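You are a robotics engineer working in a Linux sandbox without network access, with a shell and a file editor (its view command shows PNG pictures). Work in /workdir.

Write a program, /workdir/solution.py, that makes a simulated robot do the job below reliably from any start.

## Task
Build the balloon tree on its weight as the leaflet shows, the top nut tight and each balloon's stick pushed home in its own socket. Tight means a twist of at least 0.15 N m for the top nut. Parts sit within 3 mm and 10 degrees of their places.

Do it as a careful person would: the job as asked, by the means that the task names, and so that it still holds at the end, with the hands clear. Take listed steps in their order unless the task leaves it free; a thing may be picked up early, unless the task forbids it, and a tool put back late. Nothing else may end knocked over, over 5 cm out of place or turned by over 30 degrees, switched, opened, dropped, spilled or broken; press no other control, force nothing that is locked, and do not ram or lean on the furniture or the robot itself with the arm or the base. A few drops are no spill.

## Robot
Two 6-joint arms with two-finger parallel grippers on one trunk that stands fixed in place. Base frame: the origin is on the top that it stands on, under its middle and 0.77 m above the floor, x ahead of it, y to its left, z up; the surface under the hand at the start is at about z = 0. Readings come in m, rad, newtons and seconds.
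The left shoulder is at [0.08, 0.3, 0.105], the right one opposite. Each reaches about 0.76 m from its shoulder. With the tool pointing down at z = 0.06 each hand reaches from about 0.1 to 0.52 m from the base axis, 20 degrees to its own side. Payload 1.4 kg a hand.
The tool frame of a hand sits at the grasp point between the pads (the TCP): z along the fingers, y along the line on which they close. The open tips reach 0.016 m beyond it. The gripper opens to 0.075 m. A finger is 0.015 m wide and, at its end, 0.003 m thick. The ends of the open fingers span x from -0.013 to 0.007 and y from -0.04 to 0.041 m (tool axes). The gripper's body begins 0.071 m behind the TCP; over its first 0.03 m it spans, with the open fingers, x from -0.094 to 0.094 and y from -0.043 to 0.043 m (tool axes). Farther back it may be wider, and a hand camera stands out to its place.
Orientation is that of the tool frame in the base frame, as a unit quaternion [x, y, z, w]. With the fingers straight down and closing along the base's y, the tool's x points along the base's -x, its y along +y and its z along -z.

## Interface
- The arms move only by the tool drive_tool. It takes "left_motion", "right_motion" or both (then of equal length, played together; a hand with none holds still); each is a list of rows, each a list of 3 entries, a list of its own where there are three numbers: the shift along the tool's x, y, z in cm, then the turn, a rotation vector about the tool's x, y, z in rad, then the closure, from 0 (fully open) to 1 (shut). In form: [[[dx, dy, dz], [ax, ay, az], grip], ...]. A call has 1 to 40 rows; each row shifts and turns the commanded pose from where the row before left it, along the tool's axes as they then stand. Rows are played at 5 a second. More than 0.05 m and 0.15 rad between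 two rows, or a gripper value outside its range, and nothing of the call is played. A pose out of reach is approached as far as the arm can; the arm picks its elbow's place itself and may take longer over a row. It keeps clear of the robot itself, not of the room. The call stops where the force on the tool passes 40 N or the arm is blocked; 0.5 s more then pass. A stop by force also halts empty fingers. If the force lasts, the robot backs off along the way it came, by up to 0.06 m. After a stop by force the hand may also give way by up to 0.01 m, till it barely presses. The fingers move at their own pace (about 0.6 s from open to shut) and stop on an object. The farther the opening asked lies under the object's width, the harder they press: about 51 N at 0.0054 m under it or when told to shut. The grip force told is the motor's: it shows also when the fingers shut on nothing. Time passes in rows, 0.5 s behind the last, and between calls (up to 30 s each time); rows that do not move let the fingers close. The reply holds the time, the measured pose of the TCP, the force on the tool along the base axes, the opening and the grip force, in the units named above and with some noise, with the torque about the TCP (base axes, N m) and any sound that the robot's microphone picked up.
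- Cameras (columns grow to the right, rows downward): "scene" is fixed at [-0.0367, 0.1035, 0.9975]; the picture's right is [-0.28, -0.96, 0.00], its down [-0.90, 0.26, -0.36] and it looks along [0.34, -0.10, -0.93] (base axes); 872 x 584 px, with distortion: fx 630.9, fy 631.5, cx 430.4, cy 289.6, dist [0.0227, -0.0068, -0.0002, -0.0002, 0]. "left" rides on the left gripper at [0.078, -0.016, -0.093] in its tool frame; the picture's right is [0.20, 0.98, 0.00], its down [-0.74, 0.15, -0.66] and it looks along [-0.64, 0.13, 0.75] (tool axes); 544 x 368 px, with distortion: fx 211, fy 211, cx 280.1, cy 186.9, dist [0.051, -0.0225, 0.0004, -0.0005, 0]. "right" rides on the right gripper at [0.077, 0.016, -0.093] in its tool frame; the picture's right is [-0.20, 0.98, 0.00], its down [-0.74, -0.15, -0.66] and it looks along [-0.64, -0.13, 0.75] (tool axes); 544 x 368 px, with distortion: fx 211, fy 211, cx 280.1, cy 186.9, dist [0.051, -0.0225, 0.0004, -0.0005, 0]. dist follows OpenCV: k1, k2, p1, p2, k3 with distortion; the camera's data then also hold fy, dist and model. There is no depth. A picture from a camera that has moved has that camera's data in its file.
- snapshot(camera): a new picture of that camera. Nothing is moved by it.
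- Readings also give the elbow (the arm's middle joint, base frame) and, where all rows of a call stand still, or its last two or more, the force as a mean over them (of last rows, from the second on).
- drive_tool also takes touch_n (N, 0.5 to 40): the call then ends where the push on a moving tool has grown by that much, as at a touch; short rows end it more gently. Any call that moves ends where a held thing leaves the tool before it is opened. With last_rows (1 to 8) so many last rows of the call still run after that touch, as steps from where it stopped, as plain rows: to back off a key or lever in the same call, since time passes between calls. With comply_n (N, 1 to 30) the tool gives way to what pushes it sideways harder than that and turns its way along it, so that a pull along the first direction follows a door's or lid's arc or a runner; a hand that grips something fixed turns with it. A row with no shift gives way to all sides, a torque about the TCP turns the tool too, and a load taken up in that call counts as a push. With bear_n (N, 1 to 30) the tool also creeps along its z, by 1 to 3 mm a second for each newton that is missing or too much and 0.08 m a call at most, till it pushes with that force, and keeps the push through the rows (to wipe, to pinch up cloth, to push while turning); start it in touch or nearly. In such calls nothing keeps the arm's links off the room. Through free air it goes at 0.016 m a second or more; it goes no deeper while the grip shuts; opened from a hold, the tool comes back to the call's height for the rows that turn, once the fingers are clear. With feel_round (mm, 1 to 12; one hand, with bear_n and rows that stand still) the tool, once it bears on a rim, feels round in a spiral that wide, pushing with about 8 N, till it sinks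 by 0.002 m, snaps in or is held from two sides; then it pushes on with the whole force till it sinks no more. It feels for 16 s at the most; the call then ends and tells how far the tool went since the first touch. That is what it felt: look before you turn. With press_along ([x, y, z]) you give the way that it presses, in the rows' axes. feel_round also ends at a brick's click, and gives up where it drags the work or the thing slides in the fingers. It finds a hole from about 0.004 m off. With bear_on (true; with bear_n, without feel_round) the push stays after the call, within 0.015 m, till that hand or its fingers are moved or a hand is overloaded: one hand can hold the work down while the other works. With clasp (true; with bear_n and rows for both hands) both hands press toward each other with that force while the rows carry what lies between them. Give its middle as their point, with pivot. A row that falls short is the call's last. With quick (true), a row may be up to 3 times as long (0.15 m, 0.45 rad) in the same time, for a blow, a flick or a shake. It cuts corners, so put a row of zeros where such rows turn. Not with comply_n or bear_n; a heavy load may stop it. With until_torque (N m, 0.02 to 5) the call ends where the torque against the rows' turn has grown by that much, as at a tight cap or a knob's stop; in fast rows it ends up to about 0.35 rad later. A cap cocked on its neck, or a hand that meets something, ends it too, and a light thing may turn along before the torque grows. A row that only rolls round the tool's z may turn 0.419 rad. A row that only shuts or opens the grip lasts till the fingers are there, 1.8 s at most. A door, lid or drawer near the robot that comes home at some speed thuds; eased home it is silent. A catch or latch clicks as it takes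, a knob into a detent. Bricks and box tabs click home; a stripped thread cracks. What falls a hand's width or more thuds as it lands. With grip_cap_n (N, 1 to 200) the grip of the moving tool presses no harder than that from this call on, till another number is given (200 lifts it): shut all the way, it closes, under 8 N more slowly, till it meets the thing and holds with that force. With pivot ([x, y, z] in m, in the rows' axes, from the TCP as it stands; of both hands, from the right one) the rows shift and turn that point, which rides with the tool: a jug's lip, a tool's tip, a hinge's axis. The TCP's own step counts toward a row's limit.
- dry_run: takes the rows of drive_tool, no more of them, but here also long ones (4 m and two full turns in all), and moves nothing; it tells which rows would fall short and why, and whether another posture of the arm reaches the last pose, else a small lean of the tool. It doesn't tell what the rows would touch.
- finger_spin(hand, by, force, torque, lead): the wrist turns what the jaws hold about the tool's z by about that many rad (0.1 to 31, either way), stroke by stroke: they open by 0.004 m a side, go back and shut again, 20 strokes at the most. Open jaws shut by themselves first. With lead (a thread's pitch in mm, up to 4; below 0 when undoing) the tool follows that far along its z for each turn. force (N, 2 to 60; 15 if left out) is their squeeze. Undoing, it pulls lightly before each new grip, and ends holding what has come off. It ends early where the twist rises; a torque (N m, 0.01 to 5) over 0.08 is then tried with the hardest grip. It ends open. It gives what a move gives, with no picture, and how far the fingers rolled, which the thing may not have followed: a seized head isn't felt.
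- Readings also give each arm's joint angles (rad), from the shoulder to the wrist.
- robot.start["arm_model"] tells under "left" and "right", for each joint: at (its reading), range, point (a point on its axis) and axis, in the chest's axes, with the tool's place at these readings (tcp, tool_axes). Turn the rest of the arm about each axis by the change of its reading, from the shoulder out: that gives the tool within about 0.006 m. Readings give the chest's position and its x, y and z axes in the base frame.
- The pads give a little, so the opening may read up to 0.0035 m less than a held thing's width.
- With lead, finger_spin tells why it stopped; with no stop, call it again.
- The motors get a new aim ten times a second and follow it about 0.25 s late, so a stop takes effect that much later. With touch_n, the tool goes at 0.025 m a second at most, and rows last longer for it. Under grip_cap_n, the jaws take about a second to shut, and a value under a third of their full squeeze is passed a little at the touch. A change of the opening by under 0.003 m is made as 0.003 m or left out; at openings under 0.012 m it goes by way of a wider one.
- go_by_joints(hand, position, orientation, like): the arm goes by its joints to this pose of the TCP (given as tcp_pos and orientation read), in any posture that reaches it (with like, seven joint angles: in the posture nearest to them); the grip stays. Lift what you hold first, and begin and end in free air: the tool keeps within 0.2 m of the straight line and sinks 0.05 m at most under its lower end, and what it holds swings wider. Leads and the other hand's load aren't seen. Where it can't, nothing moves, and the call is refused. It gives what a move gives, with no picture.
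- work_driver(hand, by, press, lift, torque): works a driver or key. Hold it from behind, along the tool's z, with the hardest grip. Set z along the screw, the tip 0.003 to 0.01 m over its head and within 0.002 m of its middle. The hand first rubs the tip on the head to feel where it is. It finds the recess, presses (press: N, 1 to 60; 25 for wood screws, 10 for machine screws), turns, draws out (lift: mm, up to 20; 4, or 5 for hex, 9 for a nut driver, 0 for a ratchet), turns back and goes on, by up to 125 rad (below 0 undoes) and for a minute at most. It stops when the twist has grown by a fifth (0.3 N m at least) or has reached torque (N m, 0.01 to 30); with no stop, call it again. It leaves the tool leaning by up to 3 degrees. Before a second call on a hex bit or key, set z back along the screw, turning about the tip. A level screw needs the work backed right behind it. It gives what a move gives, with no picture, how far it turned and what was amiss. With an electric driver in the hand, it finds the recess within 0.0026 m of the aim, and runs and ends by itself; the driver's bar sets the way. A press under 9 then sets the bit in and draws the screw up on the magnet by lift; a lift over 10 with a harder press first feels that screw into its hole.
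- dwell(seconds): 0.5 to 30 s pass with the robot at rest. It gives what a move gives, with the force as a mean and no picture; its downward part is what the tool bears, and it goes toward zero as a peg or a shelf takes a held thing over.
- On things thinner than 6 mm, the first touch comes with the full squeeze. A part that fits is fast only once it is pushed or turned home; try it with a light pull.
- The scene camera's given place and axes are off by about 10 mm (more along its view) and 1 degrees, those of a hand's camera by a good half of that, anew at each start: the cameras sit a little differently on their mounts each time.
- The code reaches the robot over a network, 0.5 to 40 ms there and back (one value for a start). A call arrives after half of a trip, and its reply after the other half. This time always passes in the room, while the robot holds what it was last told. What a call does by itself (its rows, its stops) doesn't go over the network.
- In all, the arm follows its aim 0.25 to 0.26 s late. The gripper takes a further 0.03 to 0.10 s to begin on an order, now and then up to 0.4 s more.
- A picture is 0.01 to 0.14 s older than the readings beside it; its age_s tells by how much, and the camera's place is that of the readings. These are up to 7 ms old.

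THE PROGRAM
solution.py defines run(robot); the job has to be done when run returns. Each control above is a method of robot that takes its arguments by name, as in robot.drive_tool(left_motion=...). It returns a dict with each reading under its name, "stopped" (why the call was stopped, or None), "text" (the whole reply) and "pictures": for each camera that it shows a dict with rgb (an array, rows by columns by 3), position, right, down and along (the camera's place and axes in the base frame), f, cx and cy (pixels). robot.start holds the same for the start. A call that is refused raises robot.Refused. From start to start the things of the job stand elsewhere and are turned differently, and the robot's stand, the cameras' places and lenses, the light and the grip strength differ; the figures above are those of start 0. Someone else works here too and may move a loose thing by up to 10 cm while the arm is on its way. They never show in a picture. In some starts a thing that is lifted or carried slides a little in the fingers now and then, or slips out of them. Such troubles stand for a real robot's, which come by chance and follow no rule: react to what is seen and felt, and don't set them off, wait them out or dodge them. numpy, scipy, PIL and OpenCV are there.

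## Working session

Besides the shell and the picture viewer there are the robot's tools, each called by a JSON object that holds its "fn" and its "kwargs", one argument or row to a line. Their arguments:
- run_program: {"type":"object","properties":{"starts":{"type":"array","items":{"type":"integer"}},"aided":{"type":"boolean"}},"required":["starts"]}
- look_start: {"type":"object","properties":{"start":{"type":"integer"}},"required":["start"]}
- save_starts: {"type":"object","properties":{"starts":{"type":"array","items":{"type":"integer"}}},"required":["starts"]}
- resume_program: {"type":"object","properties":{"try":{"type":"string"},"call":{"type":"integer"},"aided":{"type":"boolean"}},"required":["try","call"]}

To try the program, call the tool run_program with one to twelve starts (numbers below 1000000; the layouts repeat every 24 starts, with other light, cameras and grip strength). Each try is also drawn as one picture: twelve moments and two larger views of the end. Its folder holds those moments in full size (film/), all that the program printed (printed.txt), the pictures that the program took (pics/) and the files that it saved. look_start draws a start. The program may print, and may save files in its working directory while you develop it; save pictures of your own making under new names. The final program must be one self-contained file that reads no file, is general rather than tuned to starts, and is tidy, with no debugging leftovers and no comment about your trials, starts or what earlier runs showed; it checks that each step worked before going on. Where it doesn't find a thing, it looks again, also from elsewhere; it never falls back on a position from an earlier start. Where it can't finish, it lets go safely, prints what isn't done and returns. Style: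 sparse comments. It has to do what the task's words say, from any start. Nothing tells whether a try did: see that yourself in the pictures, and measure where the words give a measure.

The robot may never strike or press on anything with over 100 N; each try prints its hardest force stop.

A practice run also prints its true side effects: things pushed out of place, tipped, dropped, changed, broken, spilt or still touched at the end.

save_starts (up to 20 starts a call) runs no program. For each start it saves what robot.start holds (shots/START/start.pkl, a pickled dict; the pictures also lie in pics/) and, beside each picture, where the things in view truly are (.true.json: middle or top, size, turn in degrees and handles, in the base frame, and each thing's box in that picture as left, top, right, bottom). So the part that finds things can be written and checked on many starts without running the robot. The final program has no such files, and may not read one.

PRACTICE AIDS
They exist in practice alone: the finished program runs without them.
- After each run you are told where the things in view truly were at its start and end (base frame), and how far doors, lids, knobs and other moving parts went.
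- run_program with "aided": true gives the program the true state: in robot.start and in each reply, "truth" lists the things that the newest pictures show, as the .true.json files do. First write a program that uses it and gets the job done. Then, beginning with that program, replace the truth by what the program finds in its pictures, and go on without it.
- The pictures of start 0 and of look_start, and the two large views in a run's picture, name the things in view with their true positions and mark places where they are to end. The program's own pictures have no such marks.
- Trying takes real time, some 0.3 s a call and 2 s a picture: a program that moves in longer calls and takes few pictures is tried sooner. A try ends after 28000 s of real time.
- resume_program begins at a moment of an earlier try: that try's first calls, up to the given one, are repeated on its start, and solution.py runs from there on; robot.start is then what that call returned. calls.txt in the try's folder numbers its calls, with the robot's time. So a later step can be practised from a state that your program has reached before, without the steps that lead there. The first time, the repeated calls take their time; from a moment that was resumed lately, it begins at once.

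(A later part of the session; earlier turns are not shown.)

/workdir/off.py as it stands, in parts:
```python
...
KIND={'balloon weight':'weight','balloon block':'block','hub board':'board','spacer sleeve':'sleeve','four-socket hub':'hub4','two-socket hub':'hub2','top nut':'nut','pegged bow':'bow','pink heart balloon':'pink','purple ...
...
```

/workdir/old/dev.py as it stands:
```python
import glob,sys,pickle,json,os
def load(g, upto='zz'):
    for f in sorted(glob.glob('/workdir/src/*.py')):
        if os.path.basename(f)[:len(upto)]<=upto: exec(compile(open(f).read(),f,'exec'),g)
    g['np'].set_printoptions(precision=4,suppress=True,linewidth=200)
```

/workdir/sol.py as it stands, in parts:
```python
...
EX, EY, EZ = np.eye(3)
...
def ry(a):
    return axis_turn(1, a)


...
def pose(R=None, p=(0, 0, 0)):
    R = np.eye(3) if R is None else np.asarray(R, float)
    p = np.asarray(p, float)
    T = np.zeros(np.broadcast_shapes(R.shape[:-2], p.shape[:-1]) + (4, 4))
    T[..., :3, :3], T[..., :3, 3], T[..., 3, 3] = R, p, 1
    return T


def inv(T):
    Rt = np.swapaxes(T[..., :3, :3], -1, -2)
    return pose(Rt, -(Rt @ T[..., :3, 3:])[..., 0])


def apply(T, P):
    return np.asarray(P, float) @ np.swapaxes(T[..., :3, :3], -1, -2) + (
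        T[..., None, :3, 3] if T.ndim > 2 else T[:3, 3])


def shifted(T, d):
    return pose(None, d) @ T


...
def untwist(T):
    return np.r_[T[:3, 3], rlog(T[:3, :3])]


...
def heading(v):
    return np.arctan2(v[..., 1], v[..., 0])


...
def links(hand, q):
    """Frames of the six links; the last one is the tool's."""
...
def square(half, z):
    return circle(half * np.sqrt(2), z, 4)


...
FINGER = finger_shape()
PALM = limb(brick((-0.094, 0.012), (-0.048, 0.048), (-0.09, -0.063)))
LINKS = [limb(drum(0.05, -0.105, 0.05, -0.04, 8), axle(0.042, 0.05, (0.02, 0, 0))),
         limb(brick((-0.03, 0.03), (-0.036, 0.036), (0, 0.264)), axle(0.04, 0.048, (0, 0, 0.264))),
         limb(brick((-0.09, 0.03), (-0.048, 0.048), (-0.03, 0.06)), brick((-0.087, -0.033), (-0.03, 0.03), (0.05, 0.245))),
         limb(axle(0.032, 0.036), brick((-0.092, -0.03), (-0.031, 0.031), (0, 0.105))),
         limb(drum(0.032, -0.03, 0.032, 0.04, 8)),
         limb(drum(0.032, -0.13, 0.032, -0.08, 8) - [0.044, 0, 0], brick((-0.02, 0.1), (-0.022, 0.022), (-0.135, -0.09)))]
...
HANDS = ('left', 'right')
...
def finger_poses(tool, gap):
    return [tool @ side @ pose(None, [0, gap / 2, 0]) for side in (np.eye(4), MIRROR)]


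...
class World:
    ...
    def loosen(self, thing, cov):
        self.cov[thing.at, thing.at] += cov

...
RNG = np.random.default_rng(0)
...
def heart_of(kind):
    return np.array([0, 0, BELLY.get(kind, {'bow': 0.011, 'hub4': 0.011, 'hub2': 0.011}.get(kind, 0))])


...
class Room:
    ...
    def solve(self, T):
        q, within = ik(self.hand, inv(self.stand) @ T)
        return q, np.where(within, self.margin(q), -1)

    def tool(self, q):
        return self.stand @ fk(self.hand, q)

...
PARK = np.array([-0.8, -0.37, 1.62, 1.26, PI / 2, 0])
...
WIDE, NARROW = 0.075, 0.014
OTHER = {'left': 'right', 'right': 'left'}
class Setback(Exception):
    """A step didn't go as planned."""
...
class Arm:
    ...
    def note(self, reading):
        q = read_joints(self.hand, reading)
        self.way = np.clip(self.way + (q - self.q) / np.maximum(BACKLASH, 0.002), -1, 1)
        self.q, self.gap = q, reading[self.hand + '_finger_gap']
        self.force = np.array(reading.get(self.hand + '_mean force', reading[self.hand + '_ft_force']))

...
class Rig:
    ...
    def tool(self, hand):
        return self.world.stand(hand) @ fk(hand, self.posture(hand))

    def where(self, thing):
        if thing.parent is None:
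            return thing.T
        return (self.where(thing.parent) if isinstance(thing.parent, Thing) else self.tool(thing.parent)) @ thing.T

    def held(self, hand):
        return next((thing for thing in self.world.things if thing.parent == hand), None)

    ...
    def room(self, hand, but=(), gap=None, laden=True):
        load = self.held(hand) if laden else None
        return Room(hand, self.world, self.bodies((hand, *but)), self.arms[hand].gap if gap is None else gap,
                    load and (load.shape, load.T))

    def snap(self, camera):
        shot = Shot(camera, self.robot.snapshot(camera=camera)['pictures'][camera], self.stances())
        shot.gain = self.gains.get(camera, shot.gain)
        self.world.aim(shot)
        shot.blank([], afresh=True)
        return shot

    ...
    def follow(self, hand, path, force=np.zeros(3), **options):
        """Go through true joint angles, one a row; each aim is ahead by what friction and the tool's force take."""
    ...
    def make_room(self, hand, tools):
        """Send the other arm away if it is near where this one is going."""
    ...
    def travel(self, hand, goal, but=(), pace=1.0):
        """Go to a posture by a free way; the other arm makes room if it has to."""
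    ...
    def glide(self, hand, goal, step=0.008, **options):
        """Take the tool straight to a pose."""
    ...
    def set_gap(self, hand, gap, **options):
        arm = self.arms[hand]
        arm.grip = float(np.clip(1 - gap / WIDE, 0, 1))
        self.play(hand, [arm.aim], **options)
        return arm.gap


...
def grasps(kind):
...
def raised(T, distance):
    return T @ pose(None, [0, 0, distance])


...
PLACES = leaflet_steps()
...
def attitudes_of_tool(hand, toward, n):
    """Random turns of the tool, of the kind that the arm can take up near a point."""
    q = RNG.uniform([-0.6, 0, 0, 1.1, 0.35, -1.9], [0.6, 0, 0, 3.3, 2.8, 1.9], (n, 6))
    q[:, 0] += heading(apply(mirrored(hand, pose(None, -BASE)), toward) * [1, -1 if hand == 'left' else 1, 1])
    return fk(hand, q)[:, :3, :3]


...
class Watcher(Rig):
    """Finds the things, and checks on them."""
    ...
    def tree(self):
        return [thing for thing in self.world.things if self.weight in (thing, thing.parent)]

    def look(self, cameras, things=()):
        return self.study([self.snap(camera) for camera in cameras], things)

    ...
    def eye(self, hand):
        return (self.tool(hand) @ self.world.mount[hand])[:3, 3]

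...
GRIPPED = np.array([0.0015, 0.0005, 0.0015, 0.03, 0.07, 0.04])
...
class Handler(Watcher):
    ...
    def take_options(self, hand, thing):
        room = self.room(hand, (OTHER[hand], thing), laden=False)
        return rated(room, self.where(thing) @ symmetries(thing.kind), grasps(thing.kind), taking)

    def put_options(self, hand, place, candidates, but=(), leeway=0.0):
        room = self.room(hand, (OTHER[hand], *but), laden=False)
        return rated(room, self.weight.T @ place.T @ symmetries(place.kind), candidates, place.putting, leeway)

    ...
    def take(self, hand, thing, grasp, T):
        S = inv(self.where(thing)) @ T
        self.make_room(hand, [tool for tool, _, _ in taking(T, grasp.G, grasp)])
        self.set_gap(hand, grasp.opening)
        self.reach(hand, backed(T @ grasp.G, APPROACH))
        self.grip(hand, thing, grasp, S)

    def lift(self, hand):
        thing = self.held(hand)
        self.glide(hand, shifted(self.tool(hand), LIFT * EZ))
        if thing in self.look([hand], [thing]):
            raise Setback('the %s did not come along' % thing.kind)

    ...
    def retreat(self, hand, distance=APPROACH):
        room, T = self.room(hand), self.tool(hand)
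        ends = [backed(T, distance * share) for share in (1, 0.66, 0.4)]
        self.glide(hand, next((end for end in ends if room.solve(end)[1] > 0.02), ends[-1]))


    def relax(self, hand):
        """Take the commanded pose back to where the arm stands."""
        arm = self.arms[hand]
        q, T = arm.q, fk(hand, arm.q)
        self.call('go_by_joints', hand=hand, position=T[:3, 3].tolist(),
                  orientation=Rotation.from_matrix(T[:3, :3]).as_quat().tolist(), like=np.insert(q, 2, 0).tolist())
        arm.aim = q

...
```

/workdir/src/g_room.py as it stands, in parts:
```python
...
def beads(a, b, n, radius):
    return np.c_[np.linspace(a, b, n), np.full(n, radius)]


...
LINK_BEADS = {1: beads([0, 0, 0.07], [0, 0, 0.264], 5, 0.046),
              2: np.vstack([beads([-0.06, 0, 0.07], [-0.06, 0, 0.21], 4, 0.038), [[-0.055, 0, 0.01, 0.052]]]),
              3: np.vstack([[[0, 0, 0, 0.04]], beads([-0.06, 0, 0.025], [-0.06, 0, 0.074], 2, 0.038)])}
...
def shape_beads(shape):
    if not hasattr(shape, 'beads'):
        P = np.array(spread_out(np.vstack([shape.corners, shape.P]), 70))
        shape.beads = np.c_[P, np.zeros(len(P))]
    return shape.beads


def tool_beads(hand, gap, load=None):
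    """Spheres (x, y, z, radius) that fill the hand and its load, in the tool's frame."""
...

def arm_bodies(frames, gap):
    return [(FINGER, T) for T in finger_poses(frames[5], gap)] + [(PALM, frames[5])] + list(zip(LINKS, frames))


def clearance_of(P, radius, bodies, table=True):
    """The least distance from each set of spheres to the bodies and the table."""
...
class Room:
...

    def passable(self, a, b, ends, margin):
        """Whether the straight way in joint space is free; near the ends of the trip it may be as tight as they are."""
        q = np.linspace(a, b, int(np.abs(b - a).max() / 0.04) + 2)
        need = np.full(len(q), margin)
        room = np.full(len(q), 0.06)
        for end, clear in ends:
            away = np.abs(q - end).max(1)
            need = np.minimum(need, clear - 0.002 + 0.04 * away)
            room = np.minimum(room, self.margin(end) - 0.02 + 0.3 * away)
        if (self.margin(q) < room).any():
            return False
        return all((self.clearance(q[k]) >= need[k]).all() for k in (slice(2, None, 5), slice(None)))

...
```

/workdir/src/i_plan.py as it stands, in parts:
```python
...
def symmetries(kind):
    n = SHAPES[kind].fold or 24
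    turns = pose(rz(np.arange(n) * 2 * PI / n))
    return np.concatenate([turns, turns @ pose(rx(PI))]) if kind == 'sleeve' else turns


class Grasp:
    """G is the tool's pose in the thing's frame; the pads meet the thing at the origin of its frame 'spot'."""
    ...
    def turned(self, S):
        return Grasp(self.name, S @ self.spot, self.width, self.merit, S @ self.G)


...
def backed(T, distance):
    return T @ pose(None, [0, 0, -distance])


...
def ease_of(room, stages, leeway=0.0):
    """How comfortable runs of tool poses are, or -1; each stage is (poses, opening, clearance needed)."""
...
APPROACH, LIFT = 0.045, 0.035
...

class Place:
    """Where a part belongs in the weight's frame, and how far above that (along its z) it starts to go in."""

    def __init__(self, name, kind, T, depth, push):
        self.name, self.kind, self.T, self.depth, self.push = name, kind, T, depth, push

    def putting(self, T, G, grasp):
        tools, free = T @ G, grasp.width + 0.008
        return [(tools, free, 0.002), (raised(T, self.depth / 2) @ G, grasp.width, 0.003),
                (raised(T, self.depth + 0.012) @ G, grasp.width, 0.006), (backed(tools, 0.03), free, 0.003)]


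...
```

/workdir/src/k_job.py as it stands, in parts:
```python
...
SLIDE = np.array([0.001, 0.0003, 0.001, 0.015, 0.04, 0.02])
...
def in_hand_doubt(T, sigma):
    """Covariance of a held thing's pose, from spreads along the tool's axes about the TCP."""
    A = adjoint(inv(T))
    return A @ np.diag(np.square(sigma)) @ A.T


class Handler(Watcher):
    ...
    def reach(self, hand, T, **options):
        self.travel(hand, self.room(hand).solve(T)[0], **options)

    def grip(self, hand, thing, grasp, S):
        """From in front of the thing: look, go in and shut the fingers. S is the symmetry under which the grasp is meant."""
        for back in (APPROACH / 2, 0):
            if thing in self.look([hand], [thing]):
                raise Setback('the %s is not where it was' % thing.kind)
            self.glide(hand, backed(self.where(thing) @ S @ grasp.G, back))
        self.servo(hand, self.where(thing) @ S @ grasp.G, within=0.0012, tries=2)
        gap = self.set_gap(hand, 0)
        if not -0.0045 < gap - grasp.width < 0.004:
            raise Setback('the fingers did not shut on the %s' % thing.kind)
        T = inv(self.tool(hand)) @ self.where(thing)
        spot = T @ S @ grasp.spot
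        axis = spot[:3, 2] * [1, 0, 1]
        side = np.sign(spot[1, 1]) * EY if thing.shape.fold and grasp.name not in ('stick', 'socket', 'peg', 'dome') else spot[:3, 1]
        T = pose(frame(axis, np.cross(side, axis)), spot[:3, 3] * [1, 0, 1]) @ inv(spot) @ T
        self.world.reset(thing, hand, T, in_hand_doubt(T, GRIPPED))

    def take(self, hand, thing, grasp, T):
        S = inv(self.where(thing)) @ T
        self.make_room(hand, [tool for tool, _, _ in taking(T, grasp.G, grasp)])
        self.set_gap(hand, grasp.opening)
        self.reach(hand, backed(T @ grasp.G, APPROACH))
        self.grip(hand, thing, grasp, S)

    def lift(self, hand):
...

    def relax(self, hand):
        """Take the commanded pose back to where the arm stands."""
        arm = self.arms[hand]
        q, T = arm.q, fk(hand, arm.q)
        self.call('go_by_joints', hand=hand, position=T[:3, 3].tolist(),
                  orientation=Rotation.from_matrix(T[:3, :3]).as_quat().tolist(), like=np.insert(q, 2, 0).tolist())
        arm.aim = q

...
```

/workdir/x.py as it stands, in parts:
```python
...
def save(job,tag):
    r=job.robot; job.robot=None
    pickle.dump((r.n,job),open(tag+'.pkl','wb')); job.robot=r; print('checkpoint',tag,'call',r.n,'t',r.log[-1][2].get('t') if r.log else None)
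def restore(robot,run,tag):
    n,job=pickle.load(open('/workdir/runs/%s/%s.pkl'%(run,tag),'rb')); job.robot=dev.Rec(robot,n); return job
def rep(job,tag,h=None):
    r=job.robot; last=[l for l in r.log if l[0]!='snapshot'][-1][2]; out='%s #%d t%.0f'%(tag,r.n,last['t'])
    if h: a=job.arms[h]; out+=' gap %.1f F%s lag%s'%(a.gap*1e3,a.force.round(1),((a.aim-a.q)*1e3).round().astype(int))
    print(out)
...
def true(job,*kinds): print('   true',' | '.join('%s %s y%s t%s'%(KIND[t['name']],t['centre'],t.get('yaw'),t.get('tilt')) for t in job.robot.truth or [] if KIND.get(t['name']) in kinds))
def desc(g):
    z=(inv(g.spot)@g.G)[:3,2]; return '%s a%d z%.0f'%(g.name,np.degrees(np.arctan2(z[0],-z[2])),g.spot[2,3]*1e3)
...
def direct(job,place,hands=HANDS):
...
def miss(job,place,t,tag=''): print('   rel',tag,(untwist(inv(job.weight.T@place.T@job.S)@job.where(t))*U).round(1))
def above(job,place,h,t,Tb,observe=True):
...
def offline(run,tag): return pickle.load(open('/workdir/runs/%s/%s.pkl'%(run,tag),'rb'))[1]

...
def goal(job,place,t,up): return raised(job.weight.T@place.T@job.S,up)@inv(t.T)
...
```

{"fn": "resume_program", "kwargs": {
  "try": "026_start21",
  "call": 388,
  "aided": true
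}}

```text
start 21: the program ran to its end; ended at 681 s after 37 calls; force stops 0; side effects: wj weight is still touched; wj top cup is still touched; picture: runs/027_start21/film.png
truly, at the start (base frame, m): balloon weight middle [0.306, 0.058, 0.064], turned -51.0 degrees; pegged bow middle [0.23, -0.213, 0.025], turned -90.0 degrees; spacer sleeve middle [0.282, -0.089, 0.03], turned -60.0 degrees; four-socket hub middle [0.38, -0.131, 0.032], turned -90.0 degrees; spacer sleeve middle [0.45, -0.157, 0.012], turned -151.0 degrees; two-socket hub middle [0.356, -0.242, 0.03], turned 74.0 degrees; pink heart balloon middle [0.272, 0.355, 0.073], turned -85.0 degrees; pink heart balloon middle [0.342, 0.216, 0.073], turned -74.0 degrees; teal round balloon middle [0.196, 0.32, 0.076], turned -89.0 degrees; teal round balloon middle [0.413, 0.248, 0.076], turned -89.0 degrees; purple heart balloon middle [0.197, 0.214, 0.073], turned -89.0 degrees; purple heart balloon middle [0.341, 0.32, 0.073], turned -67.0 degrees; gold star balloon middle [0.414, 0.358, 0.07], turned -89.0 degrees; top nut middle [0.257, -0.301, 0.013], turned -63.0 degrees; balloon block middle [0.307, 0.285, 0.011], turned -89.0 degrees; hub board middle [0.305, -0.168, 0.009], turned -90.0 degrees
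truly, at the end (base frame, m): balloon weight middle [0.231, 0.021, 0.064], turned -88.0 degrees; pegged bow middle [0.183, 0.019, 0.042], turned 2.0 degrees; spacer sleeve middle [0.232, 0.022, 0.046], turned 176.0 degrees; four-socket hub middle [0.231, 0.021, 0.072], turned -1.0 degrees; spacer sleeve middle [0.231, 0.021, 0.087], turned -62.0 degrees; two-socket hub middle [0.231, 0.021, 0.111], turned 85.0 degrees; pink heart balloon middle [0.272, 0.355, 0.073], turned -85.0 degrees; pink heart balloon middle [0.342, 0.216, 0.073], turned -74.0 degrees; teal round balloon middle [0.196, 0.32, 0.076], turned -89.0 degrees; teal round balloon middle [0.413, 0.248, 0.076], turned -89.0 degrees; purple heart balloon middle [0.197, 0.214, 0.073], turned -89.0 degrees; purple heart balloon middle [0.341, 0.32, 0.073], turned -67.0 degrees; gold star balloon middle [0.414, 0.358, 0.07], turned -89.0 degrees; top nut middle [0.231, 0.021, 0.134], turned 45.0 degrees; hub board middle [0.305, -0.168, 0.009], turned -90.0 degrees; balloon block middle [0.307, 0.285, 0.011], turned -89.0 degrees
checkpoint shut call 395 t 668.8
1 roll 0.002 grip 58 F[-4.9  8.2 -1.2] Mz 0.17 lag[ 15  26 -29  13   8 -63] weight y-88.0 hub2 y87.0 nut y49.0
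2 roll 0.006 grip 58 F[-3.8  7.6 -0.2] Mz 0.27 lag[ 15  27 -30  15   8 -72] weight y-88.0 hub2 y87.0 nut y49.0
3 roll 0.010 grip 58 F[-4.2  6.   0.3] Mz 0.29 lag[ 16  27 -30  15   7 -79] weight y-88.0 hub2 y86.0 nut y48.0
4 roll 0.016 grip 58 F[-1.1  5.8  0. ] Mz 0.34 lag[ 16  28 -32  15   6 -85] weight y-88.0 hub2 y86.0 nut y48.0
5 roll 0.023 grip 58 F[-4.3  8.1 -0.6] Mz 0.42 lag[ 17  29 -33  16   7 -89] weight y-88.0 hub2 y86.0 nut y48.0
6 roll 0.031 grip 58 F[-2.7  6.2 -1.3] Mz 0.36 lag[ 17  30 -34  17   7 -93] weight y-88.0 hub2 y86.0 nut y47.0
7 roll 0.042 grip 58 F[-4.3  7.7  0.4] Mz 0.48 lag[ 17  31 -36  18   5 -94] weight y-88.0 hub2 y86.0 nut y47.0
8 roll 0.054 grip 58 F[-4.   7.9  0.5] Mz 0.41 lag[ 16  31 -36  19   5 -95] weight y-88.0 hub2 y85.0 nut y47.0
9 roll 0.070 grip 58 F[-3.9  7.3  0.6] Mz 0.45 lag[ 16  25 -27  11   5 -91] weight y-88.0 hub2 y85.0 nut y46.0
10 roll 0.080 grip 58 F[-2.8  6.7  0.4] Mz 0.47 lag[ 16  26 -29  12   4 -93] weight y-88.0 hub2 y85.0 nut y46.0
11 roll 0.091 grip 58 F[-4.1  5.5 -1. ] Mz 0.45 lag[ 16  27 -30  13   5 -94] weight y-88.0 hub2 y85.0 nut y46.0
12 roll 0.103 grip 58 F[-2.2  2.5  0.1] Mz 0.41 lag[ 16  28 -32  15   6 -93] weight y-88.0 hub2 y85.0 nut y45.0
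13 roll 0.116 grip 58 F[-3.3  6.5  0.2] Mz 0.42 lag[ 16  29 -33  16   5 -93] weight y-88.0 hub2 y85.0 nut y45.0
14 roll 0.132 grip 58 F[-1.6  2.8  0.5] Mz 0.38 lag[ 16  30 -34  18   5 -89] weight y-88.0 hub2 y85.0 nut y45.0
15 roll 0.144 grip 58 F[-4.7  7.7 -0.3] Mz 0.40 lag[ 16  28 -32  15   5 -89] weight y-88.0 hub2 y85.0 nut y45.0
```

```bash
cd /workdir
cat > exp3.py <<'E'
from x import *
@guarded
def run(robot,box):
    job=box["job"]=restore(robot,'026_start21','stop'); w=job.weight; h,o='left','right'
    job.robot.n=425
    for a in job.arms.values(): a.note(robot.start)
    job.relax(h); job.set_gap(h,.04); job.glide(h,shifted(job.tool(h),.03*EZ)@pose(ry(0)),.006) if job.room(h).solve(shifted(job.tool(h),.03*EZ))[1]>0 else 0
    job.travel(h,PARK); job.relax(o); job.glide(o,shifted(job.tool(o),.015*EZ)); job.retreat(o,.03); job.set_gap(o,NARROW)
    for t in job.tree():
        if t.kind.startswith('hub'): job.world.loosen(t,np.diag(np.square([0,0,0,0,0,.08])))
    job.look([o]); true(job,'nut','weight','hub2','hub4')
    for t in job.tree()[1:]: print(t.kind,(untwist(t.T)*U).round(1))
    place=PLACES[6]; h,t,g,Ta,Tb=direct(job,place)
    job.take(h,t,g,Ta); rep(job,'took',h); job.lift(h); save(job,'star')
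    above(job,place,h,t,Tb); save(job,'above')
    for up in (place.depth-.002,place.depth-.006):
        job.glide(h,goal(job,place,t,up),step=.002); rep(job,'down',h); miss(job,place,t,round(up,3))
    job.look(HANDS,[t]); miss(job,place,t); true(job,'star')
    save(job,'in')
E
```

```text
(no output)
```

```bash
cd /workdir && tail -n 2 runs/027_start21/calls.txt
```

```text
424 680.9 s drive_tool
425 680.9 s snapshot
```

{"fn": "resume_program", "kwargs": {
  "try": "027_start21",
  "call": 425,
  "aided": true
}}

```text
start 21: the program ran to its end; ended at 694 s after 9 calls; force stops 0; side effects: none; picture: runs/028_start21/film.png
truly, at the start (base frame, m): balloon weight middle [0.306, 0.058, 0.064], turned -51.0 degrees; pegged bow middle [0.23, -0.213, 0.025], turned -90.0 degrees; spacer sleeve middle [0.282, -0.089, 0.03], turned -60.0 degrees; four-socket hub middle [0.38, -0.131, 0.032], turned -90.0 degrees; spacer sleeve middle [0.45, -0.157, 0.012], turned -151.0 degrees; two-socket hub middle [0.356, -0.242, 0.03], turned 74.0 degrees; pink heart balloon middle [0.272, 0.355, 0.073], turned -85.0 degrees; pink heart balloon middle [0.342, 0.216, 0.073], turned -74.0 degrees; teal round balloon middle [0.196, 0.32, 0.076], turned -89.0 degrees; teal round balloon middle [0.413, 0.248, 0.076], turned -89.0 degrees; purple heart balloon middle [0.197, 0.214, 0.073], turned -89.0 degrees; purple heart balloon middle [0.341, 0.32, 0.073], turned -67.0 degrees; gold star balloon middle [0.414, 0.358, 0.07], turned -89.0 degrees; top nut middle [0.257, -0.301, 0.013], turned -63.0 degrees; balloon block middle [0.307, 0.285, 0.011], turned -89.0 degrees; hub board middle [0.305, -0.168, 0.009], turned -90.0 degrees
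truly, at the end (base frame, m): balloon weight middle [0.231, 0.021, 0.064], turned -88.0 degrees; pegged bow middle [0.183, 0.019, 0.042], turned 2.0 degrees; spacer sleeve middle [0.231, 0.022, 0.046], turned 177.0 degrees; four-socket hub middle [0.231, 0.021, 0.072], turned 0.0 degrees; spacer sleeve middle [0.231, 0.021, 0.087], turned -61.0 degrees; two-socket hub middle [0.231, 0.021, 0.111], turned 86.0 degrees; pink heart balloon middle [0.272, 0.355, 0.073], turned -85.0 degrees; pink heart balloon middle [0.342, 0.216, 0.073], turned -74.0 degrees; teal round balloon middle [0.196, 0.32, 0.076], turned -89.0 degrees; teal round balloon middle [0.413, 0.248, 0.076], turned -89.0 degrees; purple heart balloon middle [0.197, 0.214, 0.073], turned -89.0 degrees; purple heart balloon middle [0.341, 0.32, 0.073], turned -67.0 degrees; gold star balloon middle [0.414, 0.358, 0.07], turned -89.0 degrees; top nut middle [0.231, 0.021, 0.134], turned 46.0 degrees; hub board middle [0.305, -0.168, 0.009], turned -90.0 degrees; balloon block middle [0.307, 0.285, 0.011], turned -89.0 degrees
   look #434 r: weight 160/0.65 bow 79/0.40 nut 64/0.43 hub4 168/0.65 hub2 95/0.56 sleeve 28/0.43 sleeve 23/0.12
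   true weight [0.231, 0.021, 0.064] y-88.0 t0 | hub4 [0.231, 0.021, 0.072] y0.0 t0 | hub2 [0.231, 0.021, 0.111] y86.0 t0 | nut [0.231, 0.021, 0.134] y46.0 t0
bow [  0.3 -48.3  34.8   1.3  -0.2 -88.4]
nut [ -0.1   0.6 134.3   0.2  -0.9 106. ]
hub4 [  0.4  -0.3  58.4   0.1  -0.  -92.3]
hub2 [  0.2   0.2  99.4  -0.2   0.  174.1]
sleeve [ 0.3 -0.5 87.6  0.1 -0.2 28.1]
sleeve [ -0.7   0.   46.5  -0.    0.3 163.8]
star None
  File "/workdir/exp3.py", line 13, in run
    place=PLACES[6]; h,t,g,Ta,Tb=direct(job,place)
                                 ~~~~~~^^^^^^^^^^^
  File "/workdir/x.py", line 39, in direct
    print(place.name,best and (round(best[0],2),best[1],desc(best[3]))); return best[1:]
                                                                                ~~~~^^^^
TypeError: 'NoneType' object is not subscriptable

checkpoint crash call 434 t None
```

```bash
cd /workdir && cat > t34.py <<'E'
from x import *
job=offline('028_start21','crash')
print(job.weight.T[:3,3],np.degrees(heading(job.weight.T[:3,0])))
for place in PLACES[6:]:
    print(place.name)
    for h in HANDS:
        b=job.put_options(h,place,grasps(place.kind)); print('  put',h,len(b),sorted({desc(g) for g in b})[:14])
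    for t in job.world.things:
        if t.kind==place.kind and t.parent is None:
            for h in HANDS:
                a=job.take_options(h,t); print('  take',t.T[:3,3].round(2),h,len(a),sorted({desc(g) for g in a if g.name=='body'}),len([g for g in a if g.name=='stick']))
E
python t34.py
```

```text
[0.2265 0.0188 0.    ] -88.58095424293651
star
  put left 6 ['body a36 z91', 'body a48 z91', 'body a59 z91', 'body a72 z91', 'stick a-59 z32']
  put right 5 ['body a36 z91', 'body a48 z91', 'body a59 z91', 'body a72 z91', 'body a84 z91']
  take [0.41 0.35 0.  ] left 2 ['body a0 z91', 'body a11 z91'] 0
  take [0.41 0.35 0.  ] right 0 [] 0
right purple heart
  put left 12 ['body a59 z106', 'body a72 z106', 'body a84 z106', 'body a96 z106', 'stick a72 z32', 'stick a72 z41', 'stick a84 z41']
  put right 18 ['body a-11 z106', 'body a0 z106', 'body a11 z106', 'body a24 z106', 'body a36 z106', 'stick a-24 z32', 'stick a-35 z32', 'stick a-35 z41', 'stick a-47 z32', 'stick a-47 z41', 'stick a59 z32']
  take [0.2  0.21 0.  ] left 1 ['body a11 z106'] 0
  take [0.2  0.21 0.  ] right 3 ['body a36 z106', 'body a48 z106', 'body a59 z106'] 0
  take [0.34 0.32 0.  ] left 5 ['body a-11 z106', 'body a0 z106', 'body a11 z106', 'body a24 z106', 'body a36 z106'] 0
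  take [0.34 0.32 0.  ] right 0 [] 0
left purple heart
  put left 16 ['body a0 z106', 'body a11 z106', 'body a24 z106', 'stick a-24 z32', 'stick a-35 z32', 'stick a-35 z41', 'stick a-47 z32', 'stick a-47 z41', 'stick a59 z32']
  put right 12 ['body a59 z106', 'body a72 z106', 'body a84 z106', 'body a96 z106', 'stick a72 z32', 'stick a72 z41', 'stick a84 z41']
  take [0.2  0.21 0.  ] left 1 ['body a11 z106'] 0
  take [0.2  0.21 0.  ] right 3 ['body a36 z106', 'body a48 z106', 'body a59 z106'] 0
  take [0.34 0.32 0.  ] left 5 ['body a-11 z106', 'body a0 z106', 'body a11 z106', 'body a24 z106', 'body a36 z106'] 0
  take [0.34 0.32 0.  ] right 0 [] 0
right teal balloon
  put left 11 ['body a72 z103', 'body a84 z103', 'body a96 z103', 'stick a72 z32', 'stick a84 z32', 'stick a84 z41', 'stick a96 z41']
  put right 1 ['stick a72 z41']
  take [0.41 0.24 0.01] left 5 ['body a-11 z103', 'body a0 z103', 'body a11 z103', 'body a24 z103', 'body a36 z103'] 0
  take [0.41 0.24 0.01] right 3 ['body a59 z103', 'body a72 z103', 'body a84 z103'] 0
  take [0.2  0.32 0.01] left 2 [] 2
  take [0.2  0.32 0.01] right 0 [] 0
left teal balloon
  put left 0 []
  put right 11 ['body a72 z103', 'body a84 z103', 'body a96 z103', 'stick a72 z32', 'stick a84 z32', 'stick a84 z41', 'stick a96 z41']
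  take [0.41 0.24 0.01] left 5 ['body a-11 z103', 'body a0 z103', 'body a11 z103', 'body a24 z103', 'body a36 z103'] 0
  take [0.41 0.24 0.01] right 3 ['body a59 z103', 'body a72 z103', 'body a84 z103'] 0
  take [0.2  0.32 0.01] left 2 [] 2
  take [0.2  0.32 0.01] right 0 [] 0
left pink heart
  put left 5 ['stick a-24 z32', 'stick a-35 z41', 'stick a-47 z32', 'stick a-47 z41']
  put right 7 ['body a96 z106', 'stick a72 z32', 'stick a72 z41', 'stick a84 z32', 'stick a84 z41']
  take [0.34 0.21 0.01] left 6 ['body a-11 z106', 'body a0 z106', 'body a11 z106', 'body a24 z106'] 2
  take [0.34 0.21 0.01] right 6 ['body a59 z106', 'body a72 z106', 'body a84 z106'] 3
  take [0.27 0.35 0.01] left 7 [] 7
  take [0.27 0.35 0.01] right 0 [] 0
right pink heart
  put left 3 ['body a96 z106', 'stick a72 z32', 'stick a72 z41']
  put right 10 ['body a0 z106', 'stick a-35 z32', 'stick a-35 z41', 'stick a-47 z32', 'stick a-47 z41', 'stick a-59 z41']
  take [0.34 0.21 0.01] left 6 ['body a-11 z106', 'body a0 z106', 'body a11 z106', 'body a24 z106'] 2
  take [0.34 0.21 0.01] right 6 ['body a59 z106', 'body a72 z106', 'body a84 z106'] 3
  take [0.27 0.35 0.01] left 7 [] 7
  take [0.27 0.35 0.01] right 0 [] 0
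```

```bash
cd /workdir && python - <<'E'
import re
p='src/g_room.py'; s=open(p).read()
s=s.replace('''def arm_bodies(frames, gap):
    return [(FINGER, T) for T in finger_poses(frames[5], gap)] + [(PALM, frames[5])] + list(zip(LINKS, frames))
''','''def hand_bodies(tool, gap):
    return [(FINGER, T) for T in finger_poses(tool, gap)] + [(PALM, tool), (LINKS[5], tool)]


def arm_bodies(frames, gap):
    return hand_bodies(frames[5], gap) + list(zip(LINKS[:5], frames))
''')
s=s.replace('''    def passable(self''','''    def apart(self, q, other, other_q):
        """The least distance between this arm's links and any part of another arm."""
        frames = other.stand @ links(other.hand, other_q)
        P = np.vstack([apply(frames[5], other.beads[:, :3])] + [apply(frames[k], b[:, :3]) for k, b in LINK_BEADS.items()])
        radius = np.concatenate([other.beads[:, 3]] + [b[:, 3] for b in LINK_BEADS.values()])
        return clearance_of(P, radius, list(zip(LINKS[:5], self.stand @ links(self.hand, q))), False)

    def passable(self''')
open(p,'w').write(s)
p='src/i_plan.py'; s=open(p).read()
s=s.replace('''class Place:''','''def hand_room(hand, pairs):
    """For pairs of grasps, the first by this hand: how near the hands get while either comes or goes."""
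    room = np.ones(len(pairs))
    for mover, order in ((hand, 1), (OTHER[hand], -1)):
        for widths in {(a.width, b.width) for a, b in pairs}:
            i = [k for k, (a, b) in enumerate(pairs) if (a.width, b.width) == widths and room[k] > 0]
            if i:
                moving, still = zip(*(pairs[k][::order] for k in i))
                T = inv(np.array([g.G for g in still])) @ np.array([g.G for g in moving])
                B, bodies = tool_beads(mover, moving[0].opening), hand_bodies(np.eye(4), still[0].width)
                for back in (0, 0.012, 0.03):
                    room[i] = np.minimum(room[i], clearance_of(apply(backed(T, back), B[:, :3]), B[:, 3], bodies, False))
    return room


class Place:''')
open(p,'w').write(s)
p='src/k_job.py'; s=open(p).read()
s=s.replace('''

    def relax(self, hand):''','''
    def holding(self, hand):
        """The grasp that the hand truly has."""
        return Grasp('held', np.eye(4), round(self.arms[hand].gap + 0.001, 4), 0, inv(self.held(hand).T))

    def meeting(self, thing, giver, first, second):
        """A pose of the thing in which it can pass from the giver's grasp to the other hand's, or None."""
        n, holds = 4000, {giver: first, OTHER[giver]: second}
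        spots = RNG.uniform([0.2, -0.32, 0.08], [0.52, 0.32, 0.34], (n, 3))
        T = pose(attitudes_of_tool(giver, spots.mean(0), n), spots) @ inv(first.G)
        rooms = {hand: self.room(hand, (*HANDS, thing), g.opening, False) for hand, g in holds.items()}
        for hand, g in holds.items():
            T = T[rooms[hand].solve(T @ g.G)[1] > 0.15]
        if not len(T):
            return None
        T, B = T[:250], shape_beads(thing.shape)
        ease = np.min([ease_of(rooms[hand], [(backed(T @ g.G, back), g.opening, 0.015) for back in (0, APPROACH)])
                       for hand, g in holds.items()], 0)
        ease[clearance_of(apply(T, B[:, :3]), B[:, 3], rooms[giver].bodies) < 0.025] = -1
        order = np.flatnonzero(ease > 0)
        for k in order[np.argsort(apply(T[order], heart_of(thing.kind)[None])[:, 0, 2] - ease[order])][:12]:
            at, off = ({hand: rooms[hand].solve(backed(T[k] @ g.G, back))[0] for hand, g in holds.items()} for back in (0, APPROACH))
            if min(rooms[hand].apart(mine[hand], rooms[OTHER[hand]], theirs[OTHER[hand]])
                   for hand in HANDS for mine, theirs in ((at, at), (at, off), (off, at))) > 0.03:
                return T[k]
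        return None

    def passes(self, thing, giver, firsts, seconds, tries=10):
        """Yields (first, second, pose) for handovers from one of the giver's rated grasps to one of the other hand's."""
        turns = symmetries(thing.kind)
        pairs = [(a, b.turned(S), b) for a in firsts for b in seconds for S in turns[::max(len(turns) // 8, 1)]]
        pairs = [pairs[k] for k in RNG.permutation(len(pairs))[:900]]
        room = hand_room(giver, [pair[:2] for pair in pairs])
        worth = np.array([firsts[a] + seconds[b] for a, _, b in pairs]) + 30 * np.minimum(room, 0.012) + 0.1 * RNG.random(len(pairs))
        for k in [k for k in np.argsort(-worth) if room[k] > 0.004][:tries]:
            T = self.meeting(thing, giver, *pairs[k][:2])
            if T is not None:
                yield pairs[k][0], pairs[k][1], T

    def hand_over(self, giver, grasp, T):
        thing, taker, opening = self.held(giver), OTHER[giver], self.holding(giver).opening
        self.make_room(giver, [T @ inv(thing.T)])
        self.reach(giver, T @ inv(thing.T))
        self.world.loosen(thing, in_hand_doubt(thing.T, SLIDE))
        self.set_gap(taker, grasp.opening)
        self.reach(taker, backed(self.where(thing) @ grasp.G, APPROACH))
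        self.grip(taker, thing, grasp, np.eye(4), HANDS)
        self.set_gap(giver, opening)
        self.retreat(giver)
        if thing in self.look(HANDS, [thing]):
            raise Setback('the %s was lost between the hands' % thing.kind)

    def relax(self, hand):''')
s=s.replace("def grip(self, hand, thing, grasp, S):","def grip(self, hand, thing, grasp, S, cameras):").replace("if thing in self.look([hand], [thing]):\n                raise Setback('the %s is not","if thing in self.look(cameras, [thing]):\n                raise Setback('the %s is not").replace("self.grip(hand, thing, grasp, S)\n","self.grip(hand, thing, grasp, S, [hand])\n")
open(p,'w').write(s)
E
cat > t34.py <<'E'
from x import *
job=offline('028_start21','crash'); place=PLACES[6]
t=[t for t in job.world.things if t.kind=='star'][0]
t0=time.time(); a={g:v[0] for g,v in job.take_options('left',t).items()}; b={g:v[0] for g,v in job.put_options('left',place,grasps('star')).items()}; print(time.time()-t0)
al={g:g.merit for g in grasps('star')}; print(len(al))
for f,s_,T in job.passes(t,'left',a,al): print(desc(f),desc(s_),T[:3,3],T[:3,2],round(time.time()-t0,2),hand_room('left',[(f,s_)]))
for f,s_,T in job.passes(t,'right',al,b): print(desc(f),desc(s_),T[:3,3],T[:3,2],round(time.time()-t0,2))
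E
python t34.py
```

```text
1.0654497146606445
598
body a11 z91 stick a-95 z32 [ 0.5472 -0.1403  0.1283] [-0.368   0.8676  0.3344] 1.33 [0.0299]
body a11 z91 stick a-156 z32 [ 0.48   -0.0843  0.2755] [-0.1865  0.9796 -0.0744] 1.36 [0.0282]
body a11 z91 stick a-144 z41 [ 0.3509 -0.0848  0.2977] [-0.3316  0.9433 -0.0157] 1.37 [0.0212]
body a11 z91 stick a-144 z41 [ 0.365  -0.2049  0.2175] [0.1038 0.9932 0.0525] 1.39 [0.0212]
body a11 z91 stick a108 z32 [ 0.3464 -0.1284  0.1267] [-0.3088  0.7067  0.6366] 1.41 [0.0196]
body a11 z91 stick a119 z32 [0.4529 0.0851 0.1587] [-0.2452  0.7474  0.6175] 1.45 [0.0264]
body a11 z91 stick a108 z41 [ 0.3354 -0.05    0.0918] [-0.0372  0.8174  0.5749] 1.49 [0.0123]
stick a-84 z32 body a48 z91 [ 0.4745 -0.2529  0.07  ] [-0.816   0.4782  0.3246] 1.79
stick a-156 z32 body a48 z91 [0.4739 0.2548 0.2626] [-0.1351  0.9886 -0.067 ] 1.81
stick a144 z32 body a48 z91 [ 0.3127 -0.0335  0.2215] [ 0.2897  0.9472 -0.1371] 1.85
stick a108 z32 body a48 z91 [ 0.328  -0.1298  0.2975] [-0.668   0.7374  0.1005] 1.86
stick a-131 z32 body a48 z91 [ 0.5282 -0.1244  0.253 ] [-0.3725  0.9197  0.1242] 1.87
stick a-108 z32 body a59 z91 [ 0.2598 -0.1033  0.3054] [-0.8063  0.545   0.23  ] 1.89
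stick a156 z32 body a48 z91 [ 0.4501 -0.016   0.2005] [0.2764 0.9429 0.1859] 1.91
stick a-108 z41 body a48 z91 [ 0.3973 -0.1812  0.3028] [-0.597   0.8021 -0.0111] 1.92
stick a119 z32 body a48 z91 [ 0.3666 -0.0557  0.0948] [0.5632 0.8244 0.0556] 1.96
```

```bash
cd /workdir && cat > src/l_build.py <<'E'


# ---------------------------------------------------------------- building the tree

def eases(options):
    return {grasp: ease for grasp, (ease, _) in options.items()}


class Builder(Handler):

    def way(self, place, thing, starts, leeway=0.0):
        """How to get from one of each hand's rated grasps to the place: (worth, hand, grasp, handover), or None."""
        direct = [(starts[hand][grasp] + ease, hand, grasp, None) for hand in starts if starts[hand]
                  for grasp, ease in eases(self.put_options(hand, place, list(starts[hand]), (thing,), leeway)).items()]
        if direct:
            return max(direct, key=lambda plan: plan[0])
        every = {grasp: grasp.merit for grasp in grasps(thing.kind)}
        ends = {hand: eases(self.put_options(hand, place, list(every), (thing,))) for hand in HANDS}
        for hops in (1, 2):
            plans = [(starts[hand][first] - 2 * hops, hand, first, (second, T)) for hand in starts
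                     for first, second, T in islice(self.passes(thing, hand, starts[hand], ends[OTHER[hand]]), 1)]
            if plans or hops == 2:
                return max(plans, key=lambda plan: plan[0], default=None)
            ends = {hand: {first: first.merit for first, _, _ in self.passes(thing, hand, every, ends[OTHER[hand]], 24)}
                    for hand in HANDS}
E
sed -i '1s/.*/import time\nfrom itertools import islice/' src/a_geom.py
python - <<'E'
p='/workdir/src/k_job.py'; s=open(p).read()
s=s.replace('''        pairs = [pairs[k] for k in RNG.permutation(len(pairs))[:900]]
''','''        pairs = [pairs[k] for k in RNG.permutation(len(pairs))[:900]]
        if not pairs:
            return
''')
open(p,'w').write(s)
E
cat >> x.py <<'E'
def fetch(job,place,t):
    opts={h:job.take_options(h,t) for h in HANDS}; t0=time.time()
    worth,h,g,step=job.way(place,t,{h:eases(o) for h,o in opts.items()}); print(place.name,round(worth,2),h,desc(g),step and desc(step[0]),'%.1fs'%(time.time()-t0))
    job.take(h,t,g,opts[h][g][1]); rep(job,'took',h); job.lift(h)
    return carry(job,place,t)
def carry(job,place,t):
    for k in range(4):
        h=t.parent; worth,h,g,step=job.way(place,t,{h:{job.holding(h):0}},.004)
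        if not step: return h
        print('  pass to',OTHER[h],desc(step[0]),step[1][:3,3]); job.hand_over(h,*step); rep(job,'passed',t.parent); print('   in hand',(untwist(step[0].G@t.T)*U).round(1))
E
cat > exp3.py <<'E'
from x import *
@guarded
def run(robot,box):
    job=box["job"]=restore(robot,'028_start21','crash'); job.__class__=Builder; w=job.weight
    place=PLACES[6]; t=[t for t in job.world.things if t.kind=='star'][0]
    h=fetch(job,place,t); save(job,'star')
    above(job,place,h,t,None); save(job,'above')
    for up in (place.depth-.002,place.depth-.006):
        job.glide(h,goal(job,place,t,up),step=.002); rep(job,'down',h); miss(job,place,t,round(up,3))
    job.look(HANDS,[t]); miss(job,place,t); true(job,'star')
    save(job,'in')
E
```

```text
(no output)
```

{"fn": "resume_program", "kwargs": {
  "try": "028_start21",
  "call": 434,
  "aided": true
}}

```text
start 21: the program ran to its end; ended at 768 s after 62 calls; force stops 0; side effects: wj balloon6 is still touched; picture: runs/029_start21/film.png
truly, at the start (base frame, m): balloon weight middle [0.306, 0.058, 0.064], turned -51.0 degrees; pegged bow middle [0.23, -0.213, 0.025], turned -90.0 degrees; spacer sleeve middle [0.282, -0.089, 0.03], turned -60.0 degrees; four-socket hub middle [0.38, -0.131, 0.032], turned -90.0 degrees; spacer sleeve middle [0.45, -0.157, 0.012], turned -151.0 degrees; two-socket hub middle [0.356, -0.242, 0.03], turned 74.0 degrees; pink heart balloon middle [0.272, 0.355, 0.073], turned -85.0 degrees; pink heart balloon middle [0.342, 0.216, 0.073], turned -74.0 degrees; teal round balloon middle [0.196, 0.32, 0.076], turned -89.0 degrees; teal round balloon middle [0.413, 0.248, 0.076], turned -89.0 degrees; purple heart balloon middle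 [0.197, 0.214, 0.073], turned -89.0 degrees; purple heart balloon middle [0.341, 0.32, 0.073], turned -67.0 degrees; gold star balloon middle [0.414, 0.358, 0.07], turned -89.0 degrees; top nut middle [0.257, -0.301, 0.013], turned -63.0 degrees; balloon block middle [0.307, 0.285, 0.011], turned -89.0 degrees; hub board middle [0.305, -0.168, 0.009], turned -90.0 degrees
truly, at the end (base frame, m): balloon weight middle [0.231, 0.021, 0.064], turned -88.0 degrees; pegged bow middle [0.183, 0.019, 0.042], turned 2.0 degrees; spacer sleeve middle [0.231, 0.022, 0.046], turned 177.0 degrees; four-socket hub middle [0.231, 0.021, 0.072], turned 0.0 degrees; spacer sleeve middle [0.231, 0.021, 0.087], turned -61.0 degrees; two-socket hub middle [0.231, 0.021, 0.111], turned 86.0 degrees; pink heart balloon middle [0.272, 0.355, 0.073], turned -85.0 degrees; pink heart balloon middle [0.342, 0.216, 0.073], turned -74.0 degrees; teal round balloon middle [0.196, 0.32, 0.076], turned -89.0 degrees; teal round balloon middle [0.413, 0.248, 0.076], turned -89.0 degrees; purple heart balloon middle [0.197, 0.214, 0.073], turned -89.0 degrees; purple heart balloon middle [0.341, 0.32, 0.073], turned -67.0 degrees; gold star balloon middle [0.232, 0.022, 0.206], turned 93.0 degrees; top nut middle [0.231, 0.021, 0.134], turned 46.0 degrees; hub board middle [0.305, -0.168, 0.009], turned -90.0 degrees; balloon block middle [0.307, 0.285, 0.011], turned -89.0 degrees
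star -3.11 left body a11 z91 stick a-95 z41 1.2s
   look #437 l: star 72/0.53
   look #439 l: star 58/0.56
took #443 t707 gap 31.0 F[7.7 0.1 1.7] lag[ -3 -22   8  -1 -10  -5]
   look #445 l: star 62/0.47
  pass to right stick a-144 z32 [ 0.5343 -0.0484  0.3132]
   look #450 l+r: star 179/0.60
   look #453 l+r: star 184/0.53
   look #460 l+r: star 152/0.61
passed #460 t731 gap 4.7 F[-3.7 -2.1  0.5] lag[ 3 12 -8 12 14 -4]
   in hand [-0.9  0.2  0.1  0.4  1.1 -0.3]
  pass to left body a59 z91 [ 0.4906 -0.2299  0.2308]
   look #465 l+r: star 156/0.49
   look #468 l+r: star 156/0.49
   look #474 l+r: star 228/0.51
passed #474 t746 gap 31.3 F[-5.8  4.9  0. ] lag[ -6  20 -17  17 -11  11]
   in hand [ 2.6 -0.3  0.5 -0.4 -1.5  0.9]
checkpoint star call 474 t None
   look #479 l+r: star 189/0.58 weight 138/0.67 bow 51/0.45 nut 110/0.47 hub4 182/0.70 hub2 90/0.49 sleeve 9/0.05 sleeve 8/0.06
   rel  [-0.9  1.4 28.3  0.7  1.2 -0.1]
   servo 0.40 in 4
   look #486 l+r: star 191/0.57 weight 137/0.68 bow 50/0.45 nut 115/0.52 hub4 182/0.69 hub2 87/0.49 sleeve 9/0.05 sleeve 8/0.06
   rel  [ 0.6 -0.2 21.6 -0.5 -0.   1.6]
   servo 1.03 in 4
   look #492 l+r: star 192/0.57 weight 137/0.67 bow 50/0.43 nut 120/0.53 hub4 181/0.70 hub2 87/0.49 sleeve 9/0.05 sleeve 8/0.05
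   rel  [-0.6 -0.2 18.  -1.8  0.9  3.2]
checkpoint above call 492 t None
down #493 t767 gap 31.3 F[ 2.6 -4.3  4. ] lag[ -7 -15  12  -9 -20 -21]
   rel 0.014 [ 0.3  1.  10.9 -0.4  0.2  0.4]
down #494 t768 gap 31.3 F[ 3.7 -2.7  4.9] lag[ -1 -15  13 -12 -16 -12]
   rel 0.01 [ 0.4  0.5  7.1 -0.1  0.2 -0.1]
   look #496 l+r: star 173/0.52 weight 136/0.68 bow 50/0.43 nut 151/0.49 hub4 182/0.70 hub2 87/0.49 sleeve 9/0.05 sleeve 8/0.05
   rel  [ 0.5  0.4  7.1 -0.1  0.3 -0. ]
   true star [0.232, 0.022, 0.206] y93.0 t0
checkpoint in call 496 t None
```

```bash
cd /workdir; cat > exp3.py <<'E'
from x import *
@guarded
def run(robot,box):
    job=box["job"]=restore(robot,'029_start21','in'); w=job.weight
    place=PLACES[6]; t=[t for t in job.world.things if t.kind=='star'][0]; h=t.parent
    Watcher.study=sys.modules['x']._study
    def tz(): return [x['centre'] for x in job.robot.truth if KIND.get(x['name'])=='star']
    P=w.T@place.T@job.S
    for F in (0,0,2,4,6,8,10,13,16,20,24,28,20,10,0):
        now=(inv(P)@job.where(t))[2,3]
        q=job.room(h).solve(np.array([raised(P,now-d)@inv(t.T) for d in (.001,.002)]))[0]
        r=job.follow(h,q,force=-F*P[:3,2]); job.snap(OTHER[h]); a=job.arms[h]
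        print('F%d #%d rel%s F%s M%s'%(F,job.robot.n,(untwist(inv(P)@job.where(t))*U).round(1),a.force.round(1),np.round(r[h+'_wrist_torque'],1)),tz())
    job.relax(h); job.world.loosen(t,in_hand_doubt(t.T,GRIPPED)); job.look(HANDS,[t]); miss(job,place,t)
    save(job,'pushed')
E
```

```text
(no output)
```

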